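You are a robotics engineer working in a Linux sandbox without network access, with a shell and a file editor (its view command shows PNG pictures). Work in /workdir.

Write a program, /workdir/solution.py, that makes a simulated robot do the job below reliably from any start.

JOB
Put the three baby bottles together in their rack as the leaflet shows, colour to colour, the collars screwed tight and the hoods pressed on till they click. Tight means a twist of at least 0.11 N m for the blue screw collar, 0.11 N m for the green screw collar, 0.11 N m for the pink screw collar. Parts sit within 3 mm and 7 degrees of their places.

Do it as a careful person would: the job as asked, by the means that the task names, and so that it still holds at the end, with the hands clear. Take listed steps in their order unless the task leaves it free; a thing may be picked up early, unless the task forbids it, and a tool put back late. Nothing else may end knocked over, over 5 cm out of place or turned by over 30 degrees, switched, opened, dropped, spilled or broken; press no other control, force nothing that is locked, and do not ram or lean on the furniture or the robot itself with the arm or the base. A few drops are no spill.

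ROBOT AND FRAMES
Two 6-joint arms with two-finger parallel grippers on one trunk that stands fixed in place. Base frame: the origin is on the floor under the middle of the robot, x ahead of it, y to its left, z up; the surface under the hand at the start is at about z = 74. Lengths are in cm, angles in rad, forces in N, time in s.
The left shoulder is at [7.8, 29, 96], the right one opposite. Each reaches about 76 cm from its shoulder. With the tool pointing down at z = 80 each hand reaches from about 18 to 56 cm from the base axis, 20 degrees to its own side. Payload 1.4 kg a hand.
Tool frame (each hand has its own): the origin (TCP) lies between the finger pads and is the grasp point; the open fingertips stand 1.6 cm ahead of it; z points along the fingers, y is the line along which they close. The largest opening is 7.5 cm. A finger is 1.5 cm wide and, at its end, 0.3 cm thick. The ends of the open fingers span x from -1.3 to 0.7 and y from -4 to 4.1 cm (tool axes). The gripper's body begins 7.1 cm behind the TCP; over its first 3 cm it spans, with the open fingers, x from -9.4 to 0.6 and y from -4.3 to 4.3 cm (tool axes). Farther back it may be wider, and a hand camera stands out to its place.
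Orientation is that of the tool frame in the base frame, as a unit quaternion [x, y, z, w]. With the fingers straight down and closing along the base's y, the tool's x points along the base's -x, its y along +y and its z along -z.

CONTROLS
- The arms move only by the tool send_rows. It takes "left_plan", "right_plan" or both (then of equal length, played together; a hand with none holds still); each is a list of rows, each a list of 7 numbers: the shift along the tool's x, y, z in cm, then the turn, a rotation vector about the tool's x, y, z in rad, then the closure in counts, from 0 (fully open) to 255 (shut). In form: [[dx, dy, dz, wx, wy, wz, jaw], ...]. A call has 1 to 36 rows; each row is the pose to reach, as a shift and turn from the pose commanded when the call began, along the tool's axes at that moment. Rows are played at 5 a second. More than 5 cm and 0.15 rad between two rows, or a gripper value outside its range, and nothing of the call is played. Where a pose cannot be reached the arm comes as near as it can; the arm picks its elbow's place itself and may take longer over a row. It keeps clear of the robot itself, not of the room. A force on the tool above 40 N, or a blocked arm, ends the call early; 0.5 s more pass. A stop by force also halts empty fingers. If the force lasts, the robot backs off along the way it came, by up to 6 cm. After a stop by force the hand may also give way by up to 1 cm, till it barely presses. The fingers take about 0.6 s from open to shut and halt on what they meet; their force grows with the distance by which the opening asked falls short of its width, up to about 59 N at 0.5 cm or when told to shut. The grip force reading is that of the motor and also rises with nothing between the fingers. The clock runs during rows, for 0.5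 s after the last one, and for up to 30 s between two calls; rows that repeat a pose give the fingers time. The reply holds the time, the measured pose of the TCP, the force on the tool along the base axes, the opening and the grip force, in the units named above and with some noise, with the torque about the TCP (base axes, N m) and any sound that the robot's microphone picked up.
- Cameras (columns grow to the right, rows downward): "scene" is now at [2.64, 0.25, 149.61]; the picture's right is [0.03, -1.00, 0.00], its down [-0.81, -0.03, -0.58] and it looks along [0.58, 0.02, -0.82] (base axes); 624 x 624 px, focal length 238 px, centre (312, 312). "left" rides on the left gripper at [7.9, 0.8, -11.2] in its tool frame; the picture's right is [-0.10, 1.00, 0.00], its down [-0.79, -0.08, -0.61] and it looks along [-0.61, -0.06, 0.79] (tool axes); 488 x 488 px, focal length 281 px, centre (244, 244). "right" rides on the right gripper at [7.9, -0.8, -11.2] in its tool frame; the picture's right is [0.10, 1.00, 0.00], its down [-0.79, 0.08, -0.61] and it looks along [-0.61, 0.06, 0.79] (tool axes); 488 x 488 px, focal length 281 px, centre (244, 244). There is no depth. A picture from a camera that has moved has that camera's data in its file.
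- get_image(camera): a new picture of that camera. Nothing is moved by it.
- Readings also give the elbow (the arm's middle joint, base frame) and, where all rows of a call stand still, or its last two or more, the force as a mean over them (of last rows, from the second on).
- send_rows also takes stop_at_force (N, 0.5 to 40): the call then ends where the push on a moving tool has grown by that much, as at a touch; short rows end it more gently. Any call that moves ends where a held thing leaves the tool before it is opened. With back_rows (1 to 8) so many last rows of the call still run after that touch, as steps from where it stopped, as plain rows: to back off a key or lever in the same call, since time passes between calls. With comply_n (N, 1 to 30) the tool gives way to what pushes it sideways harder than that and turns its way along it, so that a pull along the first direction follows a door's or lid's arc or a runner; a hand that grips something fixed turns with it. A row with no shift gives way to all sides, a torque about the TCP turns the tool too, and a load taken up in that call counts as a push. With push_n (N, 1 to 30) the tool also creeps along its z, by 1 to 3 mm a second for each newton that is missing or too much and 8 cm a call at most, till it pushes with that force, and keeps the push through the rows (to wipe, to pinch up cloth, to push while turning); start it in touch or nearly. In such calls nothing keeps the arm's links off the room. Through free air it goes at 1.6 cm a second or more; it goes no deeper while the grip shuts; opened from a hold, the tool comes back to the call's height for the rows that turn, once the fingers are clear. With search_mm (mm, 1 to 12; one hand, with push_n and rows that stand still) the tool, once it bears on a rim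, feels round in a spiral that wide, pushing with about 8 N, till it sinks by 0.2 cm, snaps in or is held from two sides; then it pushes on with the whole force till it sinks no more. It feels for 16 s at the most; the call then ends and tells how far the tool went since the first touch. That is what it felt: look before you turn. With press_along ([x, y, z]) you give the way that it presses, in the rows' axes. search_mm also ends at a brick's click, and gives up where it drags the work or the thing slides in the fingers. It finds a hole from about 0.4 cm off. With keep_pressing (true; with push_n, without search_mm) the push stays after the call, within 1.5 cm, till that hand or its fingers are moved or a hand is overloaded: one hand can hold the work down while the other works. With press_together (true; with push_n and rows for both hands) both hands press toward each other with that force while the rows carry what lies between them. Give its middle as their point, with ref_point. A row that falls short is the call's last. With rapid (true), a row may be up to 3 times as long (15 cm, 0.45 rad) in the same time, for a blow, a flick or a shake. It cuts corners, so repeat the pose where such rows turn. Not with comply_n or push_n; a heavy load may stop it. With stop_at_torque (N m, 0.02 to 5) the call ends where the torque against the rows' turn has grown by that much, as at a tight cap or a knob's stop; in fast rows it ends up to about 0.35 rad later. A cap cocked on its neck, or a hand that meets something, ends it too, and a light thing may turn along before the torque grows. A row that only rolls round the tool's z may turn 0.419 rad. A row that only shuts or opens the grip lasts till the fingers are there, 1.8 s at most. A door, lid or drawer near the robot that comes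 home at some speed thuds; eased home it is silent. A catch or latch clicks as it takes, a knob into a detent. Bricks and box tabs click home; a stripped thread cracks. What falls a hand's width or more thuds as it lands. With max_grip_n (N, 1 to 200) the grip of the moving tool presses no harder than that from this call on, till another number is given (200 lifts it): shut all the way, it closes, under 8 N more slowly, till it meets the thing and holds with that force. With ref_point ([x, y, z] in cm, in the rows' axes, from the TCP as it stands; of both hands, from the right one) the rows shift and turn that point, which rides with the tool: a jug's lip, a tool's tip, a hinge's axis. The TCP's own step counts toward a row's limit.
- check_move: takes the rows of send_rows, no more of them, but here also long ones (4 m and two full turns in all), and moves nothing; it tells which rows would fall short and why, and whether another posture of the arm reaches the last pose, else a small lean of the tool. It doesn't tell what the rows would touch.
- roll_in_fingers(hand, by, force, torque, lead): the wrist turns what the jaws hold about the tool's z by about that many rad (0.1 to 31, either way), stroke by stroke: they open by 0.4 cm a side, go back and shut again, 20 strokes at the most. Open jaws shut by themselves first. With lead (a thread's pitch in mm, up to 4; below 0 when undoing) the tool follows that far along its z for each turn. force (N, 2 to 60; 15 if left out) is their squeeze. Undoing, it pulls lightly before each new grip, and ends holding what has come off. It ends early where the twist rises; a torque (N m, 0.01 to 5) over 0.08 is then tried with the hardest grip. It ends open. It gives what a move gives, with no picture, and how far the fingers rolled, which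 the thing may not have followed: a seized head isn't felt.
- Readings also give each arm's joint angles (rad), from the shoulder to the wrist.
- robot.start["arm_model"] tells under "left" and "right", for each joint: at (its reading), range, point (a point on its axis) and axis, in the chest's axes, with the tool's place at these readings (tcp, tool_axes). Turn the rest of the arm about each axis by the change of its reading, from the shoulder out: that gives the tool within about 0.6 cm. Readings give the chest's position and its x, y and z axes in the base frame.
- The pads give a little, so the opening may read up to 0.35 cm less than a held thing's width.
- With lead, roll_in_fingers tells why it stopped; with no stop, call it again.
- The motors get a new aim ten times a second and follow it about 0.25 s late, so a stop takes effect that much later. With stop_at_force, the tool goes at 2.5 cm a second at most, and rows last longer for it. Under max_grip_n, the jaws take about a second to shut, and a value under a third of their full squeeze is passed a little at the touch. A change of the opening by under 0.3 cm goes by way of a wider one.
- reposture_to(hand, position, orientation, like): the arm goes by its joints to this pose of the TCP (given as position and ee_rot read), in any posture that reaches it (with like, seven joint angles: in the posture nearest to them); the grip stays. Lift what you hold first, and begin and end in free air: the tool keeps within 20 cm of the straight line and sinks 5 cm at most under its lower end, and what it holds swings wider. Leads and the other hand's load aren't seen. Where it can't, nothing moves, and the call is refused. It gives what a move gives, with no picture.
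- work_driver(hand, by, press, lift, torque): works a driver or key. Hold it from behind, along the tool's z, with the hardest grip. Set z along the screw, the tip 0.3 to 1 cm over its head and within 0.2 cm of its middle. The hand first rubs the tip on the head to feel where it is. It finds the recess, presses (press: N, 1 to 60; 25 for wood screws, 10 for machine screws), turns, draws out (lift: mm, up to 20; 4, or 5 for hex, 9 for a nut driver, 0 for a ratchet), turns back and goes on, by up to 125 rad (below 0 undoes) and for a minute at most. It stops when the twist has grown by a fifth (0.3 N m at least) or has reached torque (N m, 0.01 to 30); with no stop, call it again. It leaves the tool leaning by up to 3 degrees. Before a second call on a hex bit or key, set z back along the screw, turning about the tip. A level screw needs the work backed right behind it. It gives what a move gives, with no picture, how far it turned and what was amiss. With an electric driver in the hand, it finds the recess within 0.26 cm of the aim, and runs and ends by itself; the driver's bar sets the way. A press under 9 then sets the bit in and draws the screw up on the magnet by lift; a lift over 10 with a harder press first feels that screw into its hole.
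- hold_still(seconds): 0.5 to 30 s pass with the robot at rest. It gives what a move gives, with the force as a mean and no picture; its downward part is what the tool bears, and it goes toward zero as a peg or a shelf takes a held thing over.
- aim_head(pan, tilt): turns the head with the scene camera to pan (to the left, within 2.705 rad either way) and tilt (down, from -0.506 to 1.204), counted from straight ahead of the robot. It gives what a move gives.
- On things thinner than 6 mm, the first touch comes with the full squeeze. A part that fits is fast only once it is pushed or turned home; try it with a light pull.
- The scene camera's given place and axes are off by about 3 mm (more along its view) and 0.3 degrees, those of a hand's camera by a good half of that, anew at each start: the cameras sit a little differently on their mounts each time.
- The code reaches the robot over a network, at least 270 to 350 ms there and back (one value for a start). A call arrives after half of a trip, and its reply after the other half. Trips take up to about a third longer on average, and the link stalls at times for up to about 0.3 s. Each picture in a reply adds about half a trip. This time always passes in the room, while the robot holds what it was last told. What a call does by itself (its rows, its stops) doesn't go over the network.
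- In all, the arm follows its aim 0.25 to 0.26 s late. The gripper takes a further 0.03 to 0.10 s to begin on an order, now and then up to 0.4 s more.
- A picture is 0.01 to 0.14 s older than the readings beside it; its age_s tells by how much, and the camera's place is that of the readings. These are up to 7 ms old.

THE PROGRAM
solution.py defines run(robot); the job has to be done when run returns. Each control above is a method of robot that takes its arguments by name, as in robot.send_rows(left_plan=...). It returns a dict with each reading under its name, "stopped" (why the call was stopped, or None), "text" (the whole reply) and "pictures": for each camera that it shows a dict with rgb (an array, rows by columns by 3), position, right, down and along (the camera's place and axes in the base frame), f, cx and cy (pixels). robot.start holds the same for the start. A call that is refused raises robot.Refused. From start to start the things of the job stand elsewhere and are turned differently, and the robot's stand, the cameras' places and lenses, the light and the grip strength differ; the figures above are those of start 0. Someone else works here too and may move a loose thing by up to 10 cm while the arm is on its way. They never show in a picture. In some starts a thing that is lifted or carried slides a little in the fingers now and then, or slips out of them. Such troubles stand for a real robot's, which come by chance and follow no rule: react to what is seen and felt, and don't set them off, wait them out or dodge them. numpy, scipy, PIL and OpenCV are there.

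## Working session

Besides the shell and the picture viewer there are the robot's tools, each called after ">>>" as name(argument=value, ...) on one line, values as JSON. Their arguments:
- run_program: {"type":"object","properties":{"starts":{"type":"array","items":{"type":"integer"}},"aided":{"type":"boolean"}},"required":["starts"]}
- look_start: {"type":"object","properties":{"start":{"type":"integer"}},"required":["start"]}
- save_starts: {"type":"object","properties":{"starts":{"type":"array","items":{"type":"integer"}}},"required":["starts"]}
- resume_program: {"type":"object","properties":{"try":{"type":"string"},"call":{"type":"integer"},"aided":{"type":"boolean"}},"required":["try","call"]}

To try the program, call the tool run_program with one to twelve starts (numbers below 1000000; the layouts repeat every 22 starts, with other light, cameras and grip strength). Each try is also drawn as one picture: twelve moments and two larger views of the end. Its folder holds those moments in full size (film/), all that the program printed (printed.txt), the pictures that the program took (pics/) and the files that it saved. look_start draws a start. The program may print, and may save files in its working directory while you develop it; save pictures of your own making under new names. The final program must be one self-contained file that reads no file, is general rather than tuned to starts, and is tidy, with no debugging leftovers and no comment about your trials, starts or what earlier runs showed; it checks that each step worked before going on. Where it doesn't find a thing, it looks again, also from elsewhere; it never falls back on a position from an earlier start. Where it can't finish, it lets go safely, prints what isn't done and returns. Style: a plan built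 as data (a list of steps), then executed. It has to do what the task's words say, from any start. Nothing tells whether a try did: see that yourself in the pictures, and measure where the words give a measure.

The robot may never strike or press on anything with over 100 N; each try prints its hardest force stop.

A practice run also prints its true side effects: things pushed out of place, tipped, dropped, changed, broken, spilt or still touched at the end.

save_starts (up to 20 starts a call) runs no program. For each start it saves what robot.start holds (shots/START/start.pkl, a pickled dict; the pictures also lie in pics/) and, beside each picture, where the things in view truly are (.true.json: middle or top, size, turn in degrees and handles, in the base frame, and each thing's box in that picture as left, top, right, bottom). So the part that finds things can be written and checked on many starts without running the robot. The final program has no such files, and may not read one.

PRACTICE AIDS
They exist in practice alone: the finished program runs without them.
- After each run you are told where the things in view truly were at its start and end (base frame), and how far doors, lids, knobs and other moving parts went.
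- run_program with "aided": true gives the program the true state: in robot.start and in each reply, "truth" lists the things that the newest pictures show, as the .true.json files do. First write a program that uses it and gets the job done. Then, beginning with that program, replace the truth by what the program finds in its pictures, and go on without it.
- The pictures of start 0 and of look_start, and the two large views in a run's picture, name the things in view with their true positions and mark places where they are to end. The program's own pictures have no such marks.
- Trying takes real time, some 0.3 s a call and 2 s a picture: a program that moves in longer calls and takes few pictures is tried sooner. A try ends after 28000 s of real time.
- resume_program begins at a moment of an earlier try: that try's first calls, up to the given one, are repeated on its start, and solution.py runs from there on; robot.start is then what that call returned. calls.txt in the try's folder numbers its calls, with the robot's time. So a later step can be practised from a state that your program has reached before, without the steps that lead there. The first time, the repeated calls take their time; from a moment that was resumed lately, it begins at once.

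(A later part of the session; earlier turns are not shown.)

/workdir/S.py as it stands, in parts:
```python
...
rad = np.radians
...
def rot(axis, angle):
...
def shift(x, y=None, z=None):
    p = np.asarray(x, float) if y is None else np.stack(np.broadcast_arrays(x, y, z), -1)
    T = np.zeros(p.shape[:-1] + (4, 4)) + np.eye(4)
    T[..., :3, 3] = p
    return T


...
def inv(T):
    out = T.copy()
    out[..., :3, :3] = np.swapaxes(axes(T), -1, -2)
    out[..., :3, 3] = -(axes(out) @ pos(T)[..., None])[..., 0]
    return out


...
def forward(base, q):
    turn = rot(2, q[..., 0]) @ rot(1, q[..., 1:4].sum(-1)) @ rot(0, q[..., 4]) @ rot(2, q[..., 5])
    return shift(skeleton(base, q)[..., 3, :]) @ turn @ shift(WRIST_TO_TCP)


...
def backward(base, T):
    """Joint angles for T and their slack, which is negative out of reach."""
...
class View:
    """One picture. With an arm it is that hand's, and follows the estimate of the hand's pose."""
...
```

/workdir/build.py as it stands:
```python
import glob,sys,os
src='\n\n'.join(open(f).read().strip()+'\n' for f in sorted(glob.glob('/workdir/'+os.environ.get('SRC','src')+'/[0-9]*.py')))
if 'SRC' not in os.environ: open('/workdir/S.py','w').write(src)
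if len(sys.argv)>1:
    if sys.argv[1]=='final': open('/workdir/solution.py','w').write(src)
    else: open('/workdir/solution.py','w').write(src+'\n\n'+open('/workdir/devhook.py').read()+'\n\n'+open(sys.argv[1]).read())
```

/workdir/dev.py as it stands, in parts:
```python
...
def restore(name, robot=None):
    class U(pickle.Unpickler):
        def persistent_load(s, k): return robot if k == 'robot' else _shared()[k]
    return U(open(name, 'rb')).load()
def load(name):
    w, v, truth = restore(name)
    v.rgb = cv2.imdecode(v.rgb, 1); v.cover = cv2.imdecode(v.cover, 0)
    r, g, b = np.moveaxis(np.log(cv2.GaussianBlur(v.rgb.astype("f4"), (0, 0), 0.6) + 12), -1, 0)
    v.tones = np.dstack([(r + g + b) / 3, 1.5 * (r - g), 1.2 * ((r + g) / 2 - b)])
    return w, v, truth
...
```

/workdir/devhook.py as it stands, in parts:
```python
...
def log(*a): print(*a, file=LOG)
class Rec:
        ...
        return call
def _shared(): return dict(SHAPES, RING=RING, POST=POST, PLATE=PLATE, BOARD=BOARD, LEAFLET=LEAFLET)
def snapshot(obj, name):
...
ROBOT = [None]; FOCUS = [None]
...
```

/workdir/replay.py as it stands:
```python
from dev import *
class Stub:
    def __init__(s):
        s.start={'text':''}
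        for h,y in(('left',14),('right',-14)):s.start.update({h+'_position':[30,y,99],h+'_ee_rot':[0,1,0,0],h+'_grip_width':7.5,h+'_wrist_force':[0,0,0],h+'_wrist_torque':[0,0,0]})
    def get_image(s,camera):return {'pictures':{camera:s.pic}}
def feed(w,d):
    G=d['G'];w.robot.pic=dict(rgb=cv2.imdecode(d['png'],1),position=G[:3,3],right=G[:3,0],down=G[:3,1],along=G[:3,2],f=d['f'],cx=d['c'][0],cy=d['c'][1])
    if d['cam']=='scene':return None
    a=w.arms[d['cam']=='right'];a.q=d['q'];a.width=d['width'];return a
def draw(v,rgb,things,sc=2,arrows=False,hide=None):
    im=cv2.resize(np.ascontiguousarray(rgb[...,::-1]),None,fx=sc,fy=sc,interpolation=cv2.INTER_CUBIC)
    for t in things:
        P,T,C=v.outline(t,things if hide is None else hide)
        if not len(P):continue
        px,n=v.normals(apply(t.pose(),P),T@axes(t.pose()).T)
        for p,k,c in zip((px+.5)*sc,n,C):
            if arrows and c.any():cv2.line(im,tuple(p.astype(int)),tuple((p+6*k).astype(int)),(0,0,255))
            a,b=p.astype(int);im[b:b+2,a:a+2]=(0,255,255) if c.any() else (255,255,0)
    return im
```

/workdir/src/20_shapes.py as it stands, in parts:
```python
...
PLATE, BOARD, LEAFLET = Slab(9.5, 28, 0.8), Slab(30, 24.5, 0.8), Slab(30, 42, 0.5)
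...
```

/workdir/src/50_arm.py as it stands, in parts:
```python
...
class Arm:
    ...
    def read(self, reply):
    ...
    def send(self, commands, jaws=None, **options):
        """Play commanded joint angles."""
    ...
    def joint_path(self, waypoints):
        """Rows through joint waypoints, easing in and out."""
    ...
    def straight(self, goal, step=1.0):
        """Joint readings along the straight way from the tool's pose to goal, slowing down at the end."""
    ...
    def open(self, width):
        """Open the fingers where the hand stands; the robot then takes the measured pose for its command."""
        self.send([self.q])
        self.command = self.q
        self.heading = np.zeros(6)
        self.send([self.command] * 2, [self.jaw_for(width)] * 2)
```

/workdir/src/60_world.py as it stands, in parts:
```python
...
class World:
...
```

```bash
cd /workdir && sed -n 1,110p runs/025_start0/log.txt | cut -c1-230 | tail -88
```

```text
  #23 LOOK q=0.85 n=401 r dp [-0.    0.04  0.08] dw [ 0.1 -0.2 -0.1] 
  #24 t=42.2 r 8r at [29.05 -9.37 92.99] miss [ 0.01  0.09 -0.05] dq [ -2   2   0  -5  -8 -13] F [3.7 4.9 1.4] T [-0.09  0.15  0.13] w 7.51
  #25 LOOK q=0.83 n=451 r dp [-0.62  0.48 -0.04] dw [-0.4 -0.7 -0.1] 
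FOUND blue collar[ 45 -52]t0 green collar[ 46 -32]t0 pink collar[ 39 -12]t0 blue hood[ 45 -41]t0 green hood[ 62 -35]t3 pink hood[ 74 -56]t0 insert[35 20]t0 insert[42 20]t0 insert[53 26]t2 blue bottle[49 47]t0 green bottle[77 30]t4
STEP seat bottle blue #25 t=42.2 cpu=20
PICK blue bottle [49.09 47.34 78.9 ] t0 left lean 12 w5.10 d0 final True fall 0.00 rest [50.95  7.01 74.8 ] t0
  #26 t=62.7 r 10r at [ 27.31 -32.46 115.23] miss [-0.07 -0.03  0.21] dq [  1 -16   9 -13   5   4] F [ 0.   2.7 -3.3] T [-0.01 -0.13 -0.1 ] w 7.51
  #27 t=65.9 l 11r at [47.98 47.29 87.  ] miss [-0.39  0.25 -0.46] dq [ 10  -1  20 -12   9  14] F [-8.6 -4.4 -1.2] T [0.   0.1  0.09] w 7.02
  #28 LOOK q=0.79 n=527 l dp [ 0.15 -0.24  0.41] dw [-0.9 -0.6 -0.3] blue bottle:[-0.34  0.23 -0.06]/1d s0.72n207 green bottle:[ 0.51  0.47 -0.01]/4d s0.90n52 ERR [-0.46  0.67 -0.06] t1/0
   seek blue bottle r2 -> 0.52 [48.64 47.57 78.84] t1
  #29 t=69.9 l 8r at [48.25 47.43 81.77] miss [-0.16 -0.07 -0.05] dq [-1  0  2  4 -1  1] F [-0.5  0.9  2.9] T [-0.08  0.05 -0.13] w 7.02
  #30 LOOK q=0.71 n=587 l dp [0.11 0.01 0.21] dw [-0.1 -0.2  0.1] blue bottle:[-0.06  0.02  0.02]/1d s0.60n268 ERR [-0.46  0.68 -0.04] t0/0
  #31 t=72.7 l 5r at [48.7  47.64 80.7 ] miss [0.12 0.08 0.05] dq [ 2 -3  3 -8  4  1] F [-9.1 -2.6  0.4] T [-0.13  0.06  0.05] w 7.02
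  #32 t=74.1 l 3r at [48.8  47.63 80.8 ] miss [0.23 0.07 0.1 ] dq [ 0  1 -5 -3  1 -4] F [-4.3 -1.   0.3] T [ 0.06 -0.05 -0.08] w 7.02
  #33 t=75.5 l 3r at [48.52 47.6  80.41] miss [-0.05  0.04 -0.25] dq [ 1  5  1 -3 -2  0] F [-7.7 -3.7  1.5] T [-0.02 -0.08  0.04] w 7.02
  #34 closed 5.03 16.0
  #35 t=80.3 l 5r at [48.59 47.74 84.52] miss [0.18 0.22 0.13] dq [ 4  1 -7 -2  2  1] F [ 2.6  1.  -3.7] T [-0.02 -0.06  0.04] w 5.03
  #36 LOOK q=0.83 n=494 l dp [-0.08 -0.07 -0.12] dw [ 0.   0.4 -0.1] blue bottle:[-0.   -0.02  0.06]/1d s0.60n251 ERR [-0.44  0.85  0.18] t1/0
SET_IN blue bottle [48.86 47.75 82.78] t1 left lean 13 w5.13 d0 final True fall 0.00 rest [50.91  6.95 74.8 ] t0
  #37 t=85.2 l 14r at [50.39  6.41 86.05] miss [-0.24 -0.8  -0.03] dq [-13  24 -44  28   5 -15] F [13.  -6.6  0.8] T [ 0.07  0.04 -0.02] w 5.03
  #38 LOOK q=0.85 n=808 l dp [0.44 0.2  0.08] dw [ 0.7 -0.2 -0.1] blue bottle:[-0.31 -0.06 -0.08]/2d s0.54n245 ERR [-0.21 -0.21 -0.04] t1/0
  #39 t=88.1 l 5r at [50.28  7.27 82.69] miss [-0.28 -0.04 -0.86] dq [-4 19 -2  2 -3 -7] F [ 0.5 -1.5  2.9] T [0.14 0.17 0.09] w 5.03
  #40 LOOK q=0.93 n=682 l dp [ 0.2  -0.    0.27] dw [ 0.1 -0.1 -0. ] blue bottle:[ 0.19 -0.    0.05]/1d s0.59n228 ERR [-0.09 -0.22 -0.18] t2/2
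  #41 t=90.3 l 3r at [50.58  7.28 83.6 ] miss [-0.09  0.07 -0.16] dq [ 0  0  7 -3 -1  1] F [ 9.  -5.2 -2.3] T [0.06 0.02 0.1 ] w 5.03
  #42 t=91.8 l 3r at [50.85  7.15 83.35] miss [ 0.17 -0.05 -0.24] dq [ 1  7 -3 -7  2  3] F [11.1 -5.8 -0.3] T [0.03 0.02 0.  ] w 5.03
  #43 t=93.3 l 3r at [50.52  7.34 83.35] miss [-0.15  0.11 -0.28] dq [ 0  3  6  0 -3  1] F [13.5 -7.2 -0.9] T [ 0.02  0.   -0.01] w 5.03
  #44 LOOK q=0.90 n=709 l dp [-0.03 -0.01 -0.19] dw [ 0.1  0.1 -0.2] blue bottle:[0.01 0.01 0.01]/0d s0.57n250 ERR [-0.14 -0.26 -0.09] t2/2
  #45 t=95.5 l 3r at [50.4   7.37 83.35] miss [-0.26  0.16 -0.29] dq [ 0 -3 17 -5  1  1] F [ 6.3 -4.  -2.7] T [ 0.04  0.04 -0.07] w 5.03
  #46 t=97.0 l 3r at [50.65  7.23 83.79] miss [ 0.02 -0.01  0.15] dq [ 0 -3  0  1  0  1] F [10.6 -5.6 -0.4] T [ 0.07  0.04 -0.06] w 5.03
  #47 t=99.9 l 9r at [51.59  6.61 81.54] miss [ 0.96 -0.69  0.3 ] dq [  0  -6   1 -46   9  -2] F [ 4.3 -3.2  3.5] T [ 0.08  0.01 -0.08] w 5.05
  #48 LOOK q=0.87 n=795 l dp [0.14 0.03 0.26] dw [-0.1 -0.3  0. ] blue bottle:[ 0.31 -0.19 -0.12]/3d s0.48n241 ERR [-0.07 -0.36 -0.17] t2/13
   sits False blue bottle [ 0.99 -0.77  0.63] t1.6 0.0
  #49 t=102.7 l 5r at [50.49  7.43 83.4 ] miss [-0.2   0.07 -0.17] dq [ 0 -1  8 -1  2 -3] F [11.7 -6.5 -0.3] T [-0.05 -0.02 -0.09] w 5.05
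  #50 LOOK q=0.75 n=723 l dp [ 0.03  0.11 -0.1 ] dw [0.2 0.1 0.2] blue bottle:[ 0.12 -0.06 -0.02]/1d s0.54n247 ERR [-0.13 -0.4  -0.01] t1/14
  #51 t=104.8 l 3r at [50.65  7.49 83.33] miss [-0.12  0.1  -0.25] dq [1 5 1 3 0 1] F [ 8.5 -4.7 -2.8] T [ 0.01  0.12 -0.04] w 5.05
  #52 t=106.3 l 3r at [50.9   7.42 83.76] miss [0.11 0.01 0.19] dq [ 1 -4  0 -2  0  0] F [ 6.1 -3.  -1.8] T [-0.01  0.07 -0.13] w 5.05
  #53 t=107.7 l 3r at [50.86  7.34 83.71] miss [ 0.09 -0.09  0.05] dq [-1  3 -6  1  0  0] F [ 7.7 -3.3  0.1] T [-0.02  0.03 -0.09] w 5.05
  #54 LOOK q=0.78 n=772 l dp [ 0.03  0.01 -0.06] dw [-0.2  0.2 -0.1] blue bottle:[ 0.14 -0.04 -0.07]/2d s0.51n245 ERR [-0.11 -0.42 -0.1 ] t3/13
  #55 t=109.9 l 3r at [50.9   7.43 83.63] miss [-0.01  0.02 -0.01] dq [ 1 -2  5 -4  0 -2] F [ 2.4 -0.6 -0.8] T [0.   0.05 0.03] w 5.05
  #56 t=112.8 l 9r at [51.07  6.89 82.23] miss [ 0.4  -0.47  1.09] dq [ -2 -26   7 -18   6   2] F [ 8.2 -4.4  1.1] T [0.03 0.14 0.02] w 5.05
  #57 LOOK q=0.78 n=788 l dp [ 0.05 -0.04  0.05] dw [-0.1  0.1 -0. ] blue bottle:[ 0.05  0.06 -0.07]/1d s0.53n240 ERR [-0.08 -0.32 -0.11] t1/9
   sits False blue bottle [ 0.49 -0.53  1.2 ] t1.1 0.0
  #58 t=115.4 l 4r at [50.55  7.57 83.28] miss [-0.05  0.22 -0.2 ] dq [ 2  2  4  0 -2  8] F [ 1.1 -2.1 -4.5] T [-0.11 -0.02  0.05] w 5.05
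  #59 LOOK q=0.87 n=740 l dp [-0.03 -0.16 -0.13] dw [ 0.1  0.3 -0.2] blue bottle:[ 0.21  0.01 -0.09]/2d s0.64n236 ERR [-0.03 -0.3  -0.12] t3/10
  #60 t=117.6 l 3r at [51.02  7.06 83.9 ] miss [ 0.24 -0.15  0.43] dq [  0  -2 -13   5   1   3] F [-2.2  1.7 -2.7] T [-0.04 -0.08 -0.08] w 5.05
  #61 t=119.1 l 3r at [50.77  7.13 83.69] miss [-0.04 -0.07  0.21] dq [-1 -4  0  2  1 -1] F [-5.3  3.1  0.3] T [-0.11 -0.09  0.05] w 5.05
  #62 t=120.6 l 3r at [50.8   7.18 83.69] miss [ 0.02 -0.01  0.09] dq [ 0 -1 -1  1  0 -4] F [ 0.  -0.1  1.4] T [-0.04  0.03  0.06] w 5.05
  #63 LOOK q=0.60 n=768 l dp [0.07 0.02 0.04] dw [-0.2 -0.2  0.2] blue bottle:[ 0.02 -0.02 -0.  ]/0d s0.56n238 ERR [-0.07 -0.43 -0.23] t2/10
  #64 t=122.7 l 3r at [50.82  7.19 83.69] miss [ 0.01 -0.03  0.15] dq [-1 -5  3 -2  0 -1] F [-1.6  2.2 -0.6] T [-0.05  0.    0.01] w 5.05
  #65 t=124.2 l 3r at [50.83  7.22 83.66] miss [ 0.04 -0.    0.09] dq [ 1  0 -3  3  1 -3] F [-2.5  0.5  2. ] T [-0.05  0.03  0.07] w 5.05
  #66 t=125.6 l 3r at [50.83  7.25 83.63] miss [0.02 0.03 0.07] dq [ 1 -3  2 -2  0  1] F [-4.8  1.8  1.2] T [-0.05 -0.01  0.03] w 5.05
  #67 t=128.4 l 9r at [51.03  6.84 81.82] miss [ 0.43 -0.53  0.77] dq [ -1 -18   6 -24  13  -1] F [ 8.5 -5.1 -0.1] T [ 0.09  0.04 -0.05] w 5.05
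  #68 LOOK q=0.86 n=780 l dp [0.01 0.05 0.07] dw [ 0.3  0.  -0.3] blue bottle:[ 0.07 -0.   -0.04]/1d s0.59n241 ERR [-0.06 -0.29 -0.03] t1/6
   sits False blue bottle [ 0.41 -0.5   0.87] t1.1 0.0
  #69 t=131.1 l 4r at [50.26  7.45 83.05] miss [-0.34  0.08 -0.38] dq [-1  3  8  2  2  1] F [-0.3 -1.  -4.7] T [ 0.   -0.05 -0.08] w 5.05
  #70 LOOK q=0.87 n=730 l dp [-0.03 -0.05 -0.07] dw [-0.   0.2 -0.1] blue bottle:[-0.08  0.1   0.02]/1d s0.56n239 ERR [-0.14 -0.31 -0.05] t0/8
  #71 t=133.4 l 3r at [50.37  7.42 83.33] miss [-0.11  0.1  -0.09] dq [ 0  0  3  2 -2  2] F [ 1.7 -2.  -4. ] T [-0.07  0.05  0.07] w 5.05
  #72 t=134.9 l 3r at [50.37  7.39 83.35] miss [-0.11  0.07 -0.12] dq [0 0 4 0 1 2] F [ 0.8  0.2 -2.2] T [-0.01  0.01 -0.12] w 5.05
  #73 t=136.3 l 3r at [50.61  7.25 83.63] miss [ 0.12 -0.08  0.16] dq [ 0 -2 -1 -3  0  1] F [-0.7  0.2 -2.5] T [-0.06 -0.05 -0.03] w 5.05
  #74 LOOK q=0.81 n=772 l dp [0.03 0.03 0.02] dw [ 0.1 -0.1  0.1] blue bottle:[ 0.   -0.06 -0.02]/0d s0.56n238 ERR [-0.1  -0.36 -0.05] t1/7
  #75 t=138.6 l 3r at [50.65  7.31 83.47] miss [ 0.1  -0.03  0.2 ] dq [ 1 -4  0 -2  3  0] F [-1.8  0.2  1.3] T [0.02 0.   0.01] w 5.05
  #76 t=140.1 l 3r at [50.63  7.32 83.5 ] miss [ 0.1  -0.05  0.06] dq [-1 -1  0 -4 -2  0] F [-2.2  1.6 -1.1] T [-0.09 -0.07 -0.02] w 5.05
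  #77 t=141.5 l 3r at [50.51  7.36 83.5 ] miss [-0.01 -0.01  0.01] dq [ 0  1 -2  3  1 -1] F [-4.5  1.4 -1. ] T [ 0.04 -0.1  -0.1 ] w 5.05
  #78 t=144.4 l 9r at [50.96  6.91 81.08] miss [ 0.4  -0.44  0.08] dq [ -2  -2   6 -30   4 -10] F [ 1.1 -0.6  3.3] T [ 0.01  0.03 -0.04] w 5.05
  #79 LOOK q=0.64 n=762 l dp [0.05 0.01 0.21] dw [-0.2 -0.1  0. ] blue bottle:[ 0.03 -0.02 -0.  ]/0d s0.58n218 ERR [-0.15 -0.33 -0.12] t2/6
   sits False blue bottle [ 0.44 -0.46  0.29] t1.8 0.0
  #80 t=147.7 l 6r at [51.03  7.   86.11] miss [0.05 0.07 0.02] dq [ 2  2 -5  5  1  2] F [-0.5  0.2 -4.8] T [-0.06 -0.09 -0.05] w 5.05
TROUBLE seat bottle blue the blue bottle does not go into its seat
attempt:1879 < seat:1658 < set_in:1756
STEP free_hands #80 t=147.7 cpu=25
  #81 closed 5.05 15.6
  #82 LOOK q=0.80 n=760 l dp [ 0.03 -0.05 -0.25] dw [ 0.3  0.3 -0.1] blue bottle:[ 0.85  0.31 -0.31]/11d s0.72n212 ERR [ 0.02 -0.23 -0.05] t10/7
SET_DOWN blue bottle [51.32  6.67 84.45] t10 left lean 31 w5.15 d0 final False fall 0.05 rest [34.8   8.65 74.  ] t0
  #83 t=153.5 l 6r at [34.2   9.4  84.21] miss [-0.16  0.21  0.01] dq [ 4 -2 -3 18  3  0] F [ 6.4 -4.5 -2.3] T [0.13 0.03 0.02] w 5.05
  #84 LOOK q=0.89 n=547 l dp [-0.06  0.44 -0.3 ] dw [ 0.5 -0.   0.3] blue bottle:[-0.2  -0.06 -0.15]/1d s0.79n190 ERR [-0.38 -0.23  0.27] t1/3
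  #85 t=156.9 l 8r at [34.12  9.47 80.02] miss [-0.26  0.32 -0.02] dq [ 0 -8  8  8 -6 -4] F [0.1 2.5 4.8] T [ 0.11  0.17 -0.1 ] w 5.05
  #88 t=161.8 l 7r at [34.36  9.51 87.  ] miss [ 0.17 -0.    0.  ] dq [ 2  4 -4 -1 -1  2] F [ 0.2  0.7 -5.1] T [-0.06 -0.07  0.07] w 7.02
STEP seat bottle blue #88 t=161.8 cpu=27
PICK blue bottle [34.8   8.65 78.9 ] t0 left lean 12 w5.10 d0 final True fall 0.00 rest [50.8   7.01 74.8 ] t0
  #89 t=163.8 l 4r at [34.22  9.03 87.17] miss [ 0.03 -0.09 -0.29] dq [ -4   3   8 -15  -4   0] F [-5.5  5.2 -1.4] T [-0.13 -0.01  0.06] w 7.02
  #90 LOOK q=0.85 n=738 l dp [0.11 0.15 0.11] dw [ 0.  -0.3  0.1] blue bottle:[-0.09  0.57 -0.01]/2d s0.75n209 ERR [-0.43 -0.08 -0.01] t2/0
   seek blue bottle r2 -> 0.50 [34.57  9.22 78.89] t2
  #91 t=167.8 l 8r at [34.4   9.18 81.9 ] miss [ 0.06 -0.15  0.02] dq [-3  2 -4 -1 -2 -2] F [-0.4  0.6  4. ] T [0.02 0.12 0.02] w 7.02
  #92 LOOK q=0.77 n=609 l dp [0.08 0.09 0.12] dw [ 0.1 -0.2  0.1] blue bottle:[ 0.06 -0.04  0.  ]/0d s0.62n271 ERR [-0.38 -0.11 -0.  ] t2/0
  #93 t=170.6 l 5r at [34.52  9.31 80.64] miss [ 0.01  0.08 -0.05] dq [ 1 -1  4 -4 -2  4] F [ 1.  -1.2  2.4] T [0.04 0.05 0.05] w 7.02
  #94 closed 5.03 16.3
  #95 t=175.3 l 5r at [34.52  9.34 84.5 ] miss [ 0.02  0.01 -0.1 ] dq [ 0  6 -4  3  0  2] F [ 0.1 -0.8 -5.8] T [-0.04 -0.08  0.04] w 5.03
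  #96 LOOK q=0.94 n=524 l dp [-0.09 -0.01 -0.14] dw [ 0.2  0.3 -0.1] blue bottle:[ 0.07 -0.12  0.22]/2d s0.58n264 ERR [-0.25 -0.38 -0.08] t1/0
```

```bash
cd /workdir && cat dev.py | head -60; cat runs/025_start0/calls.txt | sed -n 30,50p | cut -c1-200
```

```text
"""offline helpers"""
import sys; sys.path.insert(0,'/workdir')
import S, pickle, glob, os
from S import *
np.set_printoptions(precision=2, suppress=True, linewidth=200)
def _shared(): return dict(SHAPES, RING=RING, POST=POST, PLATE=PLATE, BOARD=BOARD)
def restore(name, robot=None):
    class U(pickle.Unpickler):
        def persistent_load(s, k): return robot if k == 'robot' else _shared()[k]
    return U(open(name, 'rb')).load()
def load(name):
    w, v, truth = restore(name)
    v.rgb = cv2.imdecode(v.rgb, 1); v.cover = cv2.imdecode(v.cover, 0)
    r, g, b = np.moveaxis(np.log(cv2.GaussianBlur(v.rgb.astype("f4"), (0, 0), 0.6) + 12), -1, 0)
    v.tones = np.dstack([(r + g + b) / 3, 1.5 * (r - g), 1.2 * ((r + g) / 2 - b)])
    return w, v, truth
def side_view(v, pose, r=3.4, z0=-.5, z1=11.5, k=60):
    """picture resampled on the plane through the thing's axis, facing the camera"""
    eye = apply(inv(pose), v.eye[None])[0]; b = np.arctan2(eye[1], eye[0])
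    Z, R = np.meshgrid(np.arange(z1, z0, -1 / k), np.arange(-r, r, 1 / k), indexing='ij')
    d = np.hypot(*eye[:2]); c = abs(R) / d
    a = b + np.sign(R) * np.arccos(c)
    P = np.stack([abs(R) * np.cos(a), abs(R) * np.sin(a), Z], -1)
    px = v.project(apply(pose, P.reshape(-1, 3))).reshape(R.shape + (2,)).astype('f4')
    im = cv2.remap(v.rgb[..., ::-1].copy(), px, None, cv2.INTER_CUBIC)
    for z in range(int(np.ceil(z0)), int(z1) + 1):
        y = int((z1 - z) * k); cv2.line(im, (0, y), (12, y), (0, 255, 255)); cv2.putText(im, str(z), (12, y + 4), 0, .4, (0, 255, 255))
    for x in range(-int(r), int(r) + 1):
        X = int((x + r) * k); cv2.line(im, (X, 0), (X, 12), (0, 255, 255))
    return im
def kind_of(n): return 'hood' if 'hood' in n else n.split()[-1]
def true_pose(t):
    T = rot(2, rad(t['yaw'])) @ rot(0, rad(t['tilt'])) if t['tilt'] else np.eye(4)
    return shift(t['centre']) @ T @ shift(0, 0, -t['size'][2] / 2)
def survey_dir(s): return glob.glob(f'/workdir/runs/02[23]_start{s}')[0]
def truth_of(s):
    out = []
    for t in pickle.load(open(survey_dir(s) + '/truth.pkl', 'rb')):
        k = kind_of(t['name'])
        if k in SHAPES and not any(kind_of(o['name']) == k and norm(np.array(o['centre']) - t['centre']) < 1.5 for o in out): out.append(t)
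    return out
30 70.2 s get_image
31 72.7 s send_rows
32 74.1 s send_rows
33 75.5 s send_rows
34 78.2 s send_rows
35 80.3 s send_rows
36 80.7 s get_image
37 85.2 s send_rows
38 85.6 s get_image
39 88.1 s send_rows
40 88.5 s get_image
41 90.3 s send_rows
42 91.8 s send_rows
43 93.3 s send_rows
44 93.7 s get_image
45 95.5 s send_rows
46 97.0 s send_rows
47 99.9 s send_rows
48 100.2 s get_image
49 102.7 s send_rows
50 103.0 s get_image
```

```bash
cd /workdir && python3 - <<'E'
import re
s=open('dev.py').read()
s=s.replace("BOARD=BOARD)","BOARD=BOARD, LEAFLET=LEAFLET)")
a=s.index('def load(name)'); b=s.index('def side_view')
s=s[:a]+'''def load(name):
    """world, view (as before the fit), truth"""
    w, arm, p, truth = restore(name)
    p = dict(p, rgb=cv2.imdecode(p['rgb'], 1)); v = View(p, arm.mount if arm else w.head, arm); v.rgb = p['rgb']
    return w, v, truth
def calls(run):
    out = []
    with open(f'/workdir/runs/{run}/calls.pkl', 'rb') as f:
        while True:
            try: out.append(pickle.load(f))
            except EOFError: return out
'''+s[b:]
open('dev.py','w').write(s)
E
cat > tmp/creep.py <<'E'
from dev import *
run='025_start0'
ref={}
for f in sorted(glob.glob(f'runs/{run}/snap/*.pkl'))[1:70]:
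    w,arm,p,truth=restore(f)
    u,_,vt=np.linalg.svd(np.array([p['right'],p['down'],p['along']]).T); G=shift(p['position']); G[:3,:3]=u@vt
    cam=inv(forward(arm.base,arm.q))@G
    ref.setdefault(arm.name,[]).append((f[-8:-4],cam,p.get('age_s'),G,arm))
for name,l in ref.items():
    c0=np.median([c for _,c,*_ in l],0)
    for n,c,age,G,arm in l:
        q=backward(arm.base,G@np.linalg.inv(c0))[0]
        print(name,n,age,np.round((q-arm.q)*1e3,1))
print(p.keys())
E
PYTHONPATH=. python3 tmp/creep.py
```

```text
Traceback (most recent call last):
  File "/workdir/tmp/creep.py", line 1, in <module>
    from dev import *
  File "/workdir/dev.py", line 3, in <module>
    import S, pickle, glob, os
  File "/workdir/S.py", line 3, in <module>
    import cv2
ModuleNotFoundError: No module named 'cv2'
```

```bash
cd /workdir && echo $PYTHONPATH; head -3 tmp/pl.py; sed -i '1i import sys; sys.path.insert(0,"/workdir")' tmp/creep.py; python3 tmp/creep.py
```

```text
from replay import *
import time
H={"bottle":0,"tube":2.0,"insert":10.07,"teat":9.97,"collar":8.65,"hood":10.6}
left 0006 0.024 [-1.5 -4.2  5.  -2.  -1.2 -0.1]
left 0008 0.02 [-0.1 -3.   4.4 -1.8 -0.7 -3. ]
left 0010 0.024 [-0.  -0.5  0.2  0.4 -1.  -0.6]
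left 0012 0.031 [ 0.   0.9 -1.   0.8 -2.1  0.8]
left 0014 0.02 [-1.  -0.2  0.  -2.8 -5.  -4.5]
left 0028 0.024 [ 1.  -2.2  4.7 -3.3  0.9  1.9]
left 0030 0.044 [ 0.5 -1.2  3.2 -2.3 -0.1  0.1]
left 0036 0.026 [ 0.5 -1.6  2.5 -0.1 -0.6  1.5]
left 0038 0.017 [-0.2 -3.7  6.  -8.6  0.5  0.3]
left 0040 0.044 [-0.5 -5.   8.5 -4.   0.3 -0. ]
left 0044 0.022 [-0.2 -2.4  4.2 -1.5  1.   0.6]
left 0048 0.041 [ 0.5 -0.7  1.  -0.8  1.  -1. ]
left 0050 0.038 [ 0.1 -1.8  3.3 -1.   0.3 -0.6]
left 0054 0.043 [-0.1 -2.7  5.3 -3.  -0.4 -0.9]
left 0057 0.044 [ 0.7  0.  -0.2  0.   0.3 -0.5]
left 0059 0.041 [ 0.1 -2.   2.4 -1.1 -0.7 -0.2]
left 0063 0.046 [-0.3 -1.4  3.  -1.1  0.   0.5]
left 0068 0.031 [ 0.1  0.8 -1.5  2.3  1.4  0.6]
left 0070 0.021 [-0.1  2.  -3.9  3.3 -2.7 -2.1]
left 0074 0.046 [ 0.3  1.4 -3.5  3.8  0.3  0.1]
left 0079 0.047 [ 0.7  0.2  1.  -1.3  1.2  1.2]
left 0082 0.022 [-0.4  0.4  0.5  0.1 -0.5 -0.2]
left 0084 0.044 [-0.7  0.3  0.3 -6.6 -1.1 -1.3]
left 0090 0.029 [-0.3 -0.7 -0.2  5.8  0.2  1.1]
left 0092 0.045 [ 0.2 -1.3  1.5 -0.4 -0.   0.3]
left 0096 0.037 [-0.8 -1.   1.9 -0.3 -0.8 -0.2]
left 0098 0.04 [-0.5  0.3  0.4  6.1  0.6  0.4]
left 0100 0.017 [-0.5 -2.7  6.2 -4.3 -0.5  0.4]
left 0104 0.045 [-1.1 -0.9  1.9 -0.6 -0.1 -0. ]
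left 0108 0.025 [-0.6 -0.8  1.9 -1.8 -0.9 -0.7]
left 0112 0.039 [-0.6 -2.7  4.4 -0.2 -0.2 -1.1]
left 0114 0.041 [ 0.6  0.7 -2.7 -4.8  2.   0.7]
left 0116 0.02 [ 0.1  2.  -4.6  3.6 -0.7  0.1]
left 0122 0.048 [ 0.4  0.6 -2.6  4.6  0.1  0.8]
left 0124 0.029 [-0.1  0.9 -3.1 -2.5 -2.3 -2. ]
left 0126 0.036 [ 0.9 -0.2  0.4 -0.3  1.6 -0.6]
left 0129 0.017 [ 0.9 -0.6 -0.4  0.2  0.8  0. ]
left 0131 0.024 [ 0.3 -0.6 -1.   2.2  0.9 -0.1]
left 0135 0.039 [ 0.8  0.  -0.9  0.4  1.3  0.7]
left 0139 0.035 [ 1.3  0.3 -1.4  0.5  1.5  0.4]
left 0141 0.029 [ 1.  -1.1  0.3  1.4  2.1  0.3]
left 0144 0.018 [ 1.3 -1.1 -0.9  2.   2.6  0.2]
left 0147 0.029 [ 0.8  0.3 -0.7 -0.8  1.5  0.9]
left 0149 0.037 [ 0.4  1.  -1.3 -1.   0.5  1. ]
left 0154 0.017 [-0.5  1.1 -3.2  3.2 -2.8 -1.5]
left 0157 0.019 [-0.3  1.2 -3.8  3.5 -1.4 -1.2]
left 0159 0.03 [ 0.2  0.9 -3.2 -6.5  0.1 -0.2]
right 0017 0.014 [ 0.8 -0.1  2.1  0.5 -0.3 -0.7]
right 0019 0.024 [-2.8 -1.5  2.1 -2.3 -1.9 -2.6]
right 0021 0.017 [-1.2 -0.1 -1.3  1.2 -0.4 -0.2]
right 0023 0.027 [ 0.1 -0.4  1.9 -4.3  0.8 -1.2]
right 0025 0.03 [ 0.1 -1.8 -0.1  1.3  3.6  6. ]
right 0166 0.023 [-0.6  0.8 -0.6 -0.9 -0.7 -1.1]
right 0168 0.022 [ 0.4 -0.7  0.6  0.3  1.5  0. ]
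right 0174 0.03 [-0.3 -0.6  0.9  3.1  0.6 -0.5]
right 0176 0.016 [-0.  -0.9 -0.2  2.8 -1.1 -0.7]
right 0178 0.02 [ 0.5 -0.6 -0.5  0.1  3.8  0. ]
right 0181 0.016 [ 0.7  1.1 -3.9  4.3  2.2  1. ]
right 0183 0.025 [ 0.6  0.  -1.1  2.1  0.9 -0.3]
right 0187 0.016 [ 0.  -0.6 -0.6  3.9  0.2  0.7]
right 0189 0.032 [ 1.1  0.4 -0.  -5.3  0.3  0.4]
right 0191 0.022 [ 0.7  0.4  0.5 -1.6  0.1  0.8]
right 0196 0.042 [ 0.7 -0.3  0.2  1.3  0.   1.7]
right 0198 0.045 [ 0.3  0.2 -0.1 -5.1 -0.3 -1.4]
right 0200 0.036 [-0.2  0.8 -0.1 -0.8 -0.9 -0.1]
right 0202 0.036 [ 0.4  0.4 -0.2  0.1  0.3  0.7]
right 0205 0.032 [-0.3 -1.4  2.9 -2.  -1.  -0.7]
right 0207 0.042 [ 0.5  0.4  0.  -0.2  0.3  1.2]
right 0211 0.036 [ 0.1  0.2 -0.2  2.2  0.1 -0.3]
dict_keys(['position', 'right', 'down', 'along', 'f', 'cx', 'cy', 'age_s', 'rgb'])
```

```bash
cd /workdir && cat > tmp/e_creep.py <<'E'
def run(robot):
    rob = ROBOT[0] = Rec(robot); w = World(rob); a = w.arms[0]; rec = []
    def poll(tag, n):
        out = [(rob.t, a.q.copy())]
        for k in range(n):
            r = rob.aim_head(pan=0, tilt=0.95) if k < 3 else rob.hold_still(seconds=1.0); a.read(r); out.append((rob.t, a.q.copy()))
        log(tag, 'cmd', a.command)
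        for t, q in out: log(f'   t={t - out[0][0]:.2f}', np.round((q - a.command) * 1e3, 1))
        rec.append((tag, a.command.copy(), out))
    def pose(x, y, z, lean=12): return shift(x, y, z) @ rot(2, -0.4) @ rot(1, np.pi - rad(lean))
    def go(T, step=None):
        q = backward(a.base, T)[0]
        path = a.joint_path([q]) if step is None else a.straight(T, step)
        a.send(list(path) + [path[-1]])
    go(pose(48, 47, 92)); poll('travel', 6)
    go(pose(50, 8, 95)); poll('travel2', 6)
    go(pose(50, 8, 92), 1.5); poll('down', 6)
    go(pose(50, 8, 89.5), 0.4); poll('down slow', 6)
    go(pose(50, 8, 92), 1.0); poll('up', 6)
    for j in (1, 2, 3):
        for d in (0.05, 0.005, -0.02, -0.02, -0.01):
            q = a.command + d * np.eye(6)[j]; a.send([q, q]); poll(f'j{j} {d}', 4)
    pickle.dump(rec, open('rec.pkl', 'wb'))
E
python3 build.py tmp/e_creep.py
```

```text
(no output)
```

>>> run_program(starts=[0], aided=true)

```text
start 0: the program ran to its end; ended at 171 s after 110 calls; force stops 1, the hardest at 40 N; side effects: none; picture: runs/026_start0/film.png
truly, at the start (base frame, cm): blue baby bottle middle [49.1, 46.9, 78.9], turned -101.0 degrees; vent tube middle [47.9, 34.0, 76.1], turned 148.0 degrees; vent insert middle [42.9, 20.4, 75.7], turned 146.0 degrees; bottle teat middle [45.8, -20.5, 77.1], turned -33.0 degrees; green baby bottle middle [76.5, 29.6, 78.9], turned -33.0 degrees; vent tube middle [36.0, 36.6, 76.0], turned 159.0 degrees; vent insert middle [35.5, 19.9, 75.7], turned 39.0 degrees; bottle teat middle [36.2, -40.1, 77.1], turned 78.0 degrees; pink baby bottle middle [37.7, -3.5, 78.9], turned -147.0 degrees; vent tube middle [33.4, 42.5, 75.3], turned 111.0 degrees; vent insert middle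 [53.8, 26.1, 75.7], turned 56.0 degrees; bottle teat middle [62.0, -7.3, 76.3], turned 125.0 degrees; blue screw collar middle [45.6, -51.4, 75.3], turned 6.0 degrees; blue teat hood middle [45.3, -41.1, 77.2], turned -123.0 degrees; green screw collar middle [46.6, -31.8, 76.1], turned 138.0 degrees; green teat hood middle [62.2, -35.2, 77.2], turned -79.0 degrees
truly, at the end (base frame, cm): blue baby bottle middle [49.1, 46.9, 78.9], turned -101.0 degrees; vent tube middle [47.9, 34.0, 76.1], turned 148.0 degrees; vent insert middle [42.9, 20.4, 75.7], turned 146.0 degrees; bottle teat middle [45.8, -20.5, 77.1], turned -33.0 degrees; green baby bottle middle [76.5, 29.6, 78.9], turned -33.0 degrees; vent tube middle [36.0, 36.6, 76.0], turned 159.0 degrees; vent insert middle [35.5, 19.9, 75.7], turned 39.0 degrees; bottle teat middle [36.2, -40.1, 77.1], turned 78.0 degrees; pink baby bottle middle [37.7, -3.5, 78.9], turned -147.0 degrees; vent tube middle [33.4, 42.5, 75.3], turned 111.0 degrees; vent insert middle [53.8, 26.1, 75.7], turned 56.0 degrees; bottle teat middle [62.0, -7.3, 76.3], turned 125.0 degrees; blue screw collar middle [45.6, -51.4, 75.3], turned 6.0 degrees; blue teat hood middle [45.3, -41.1, 77.2], turned -123.0 degrees; green screw collar middle [46.6, -31.8, 76.1], turned 138.0 degrees; green teat hood middle [62.2, -35.2, 77.2], turned -79.0 degrees
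```

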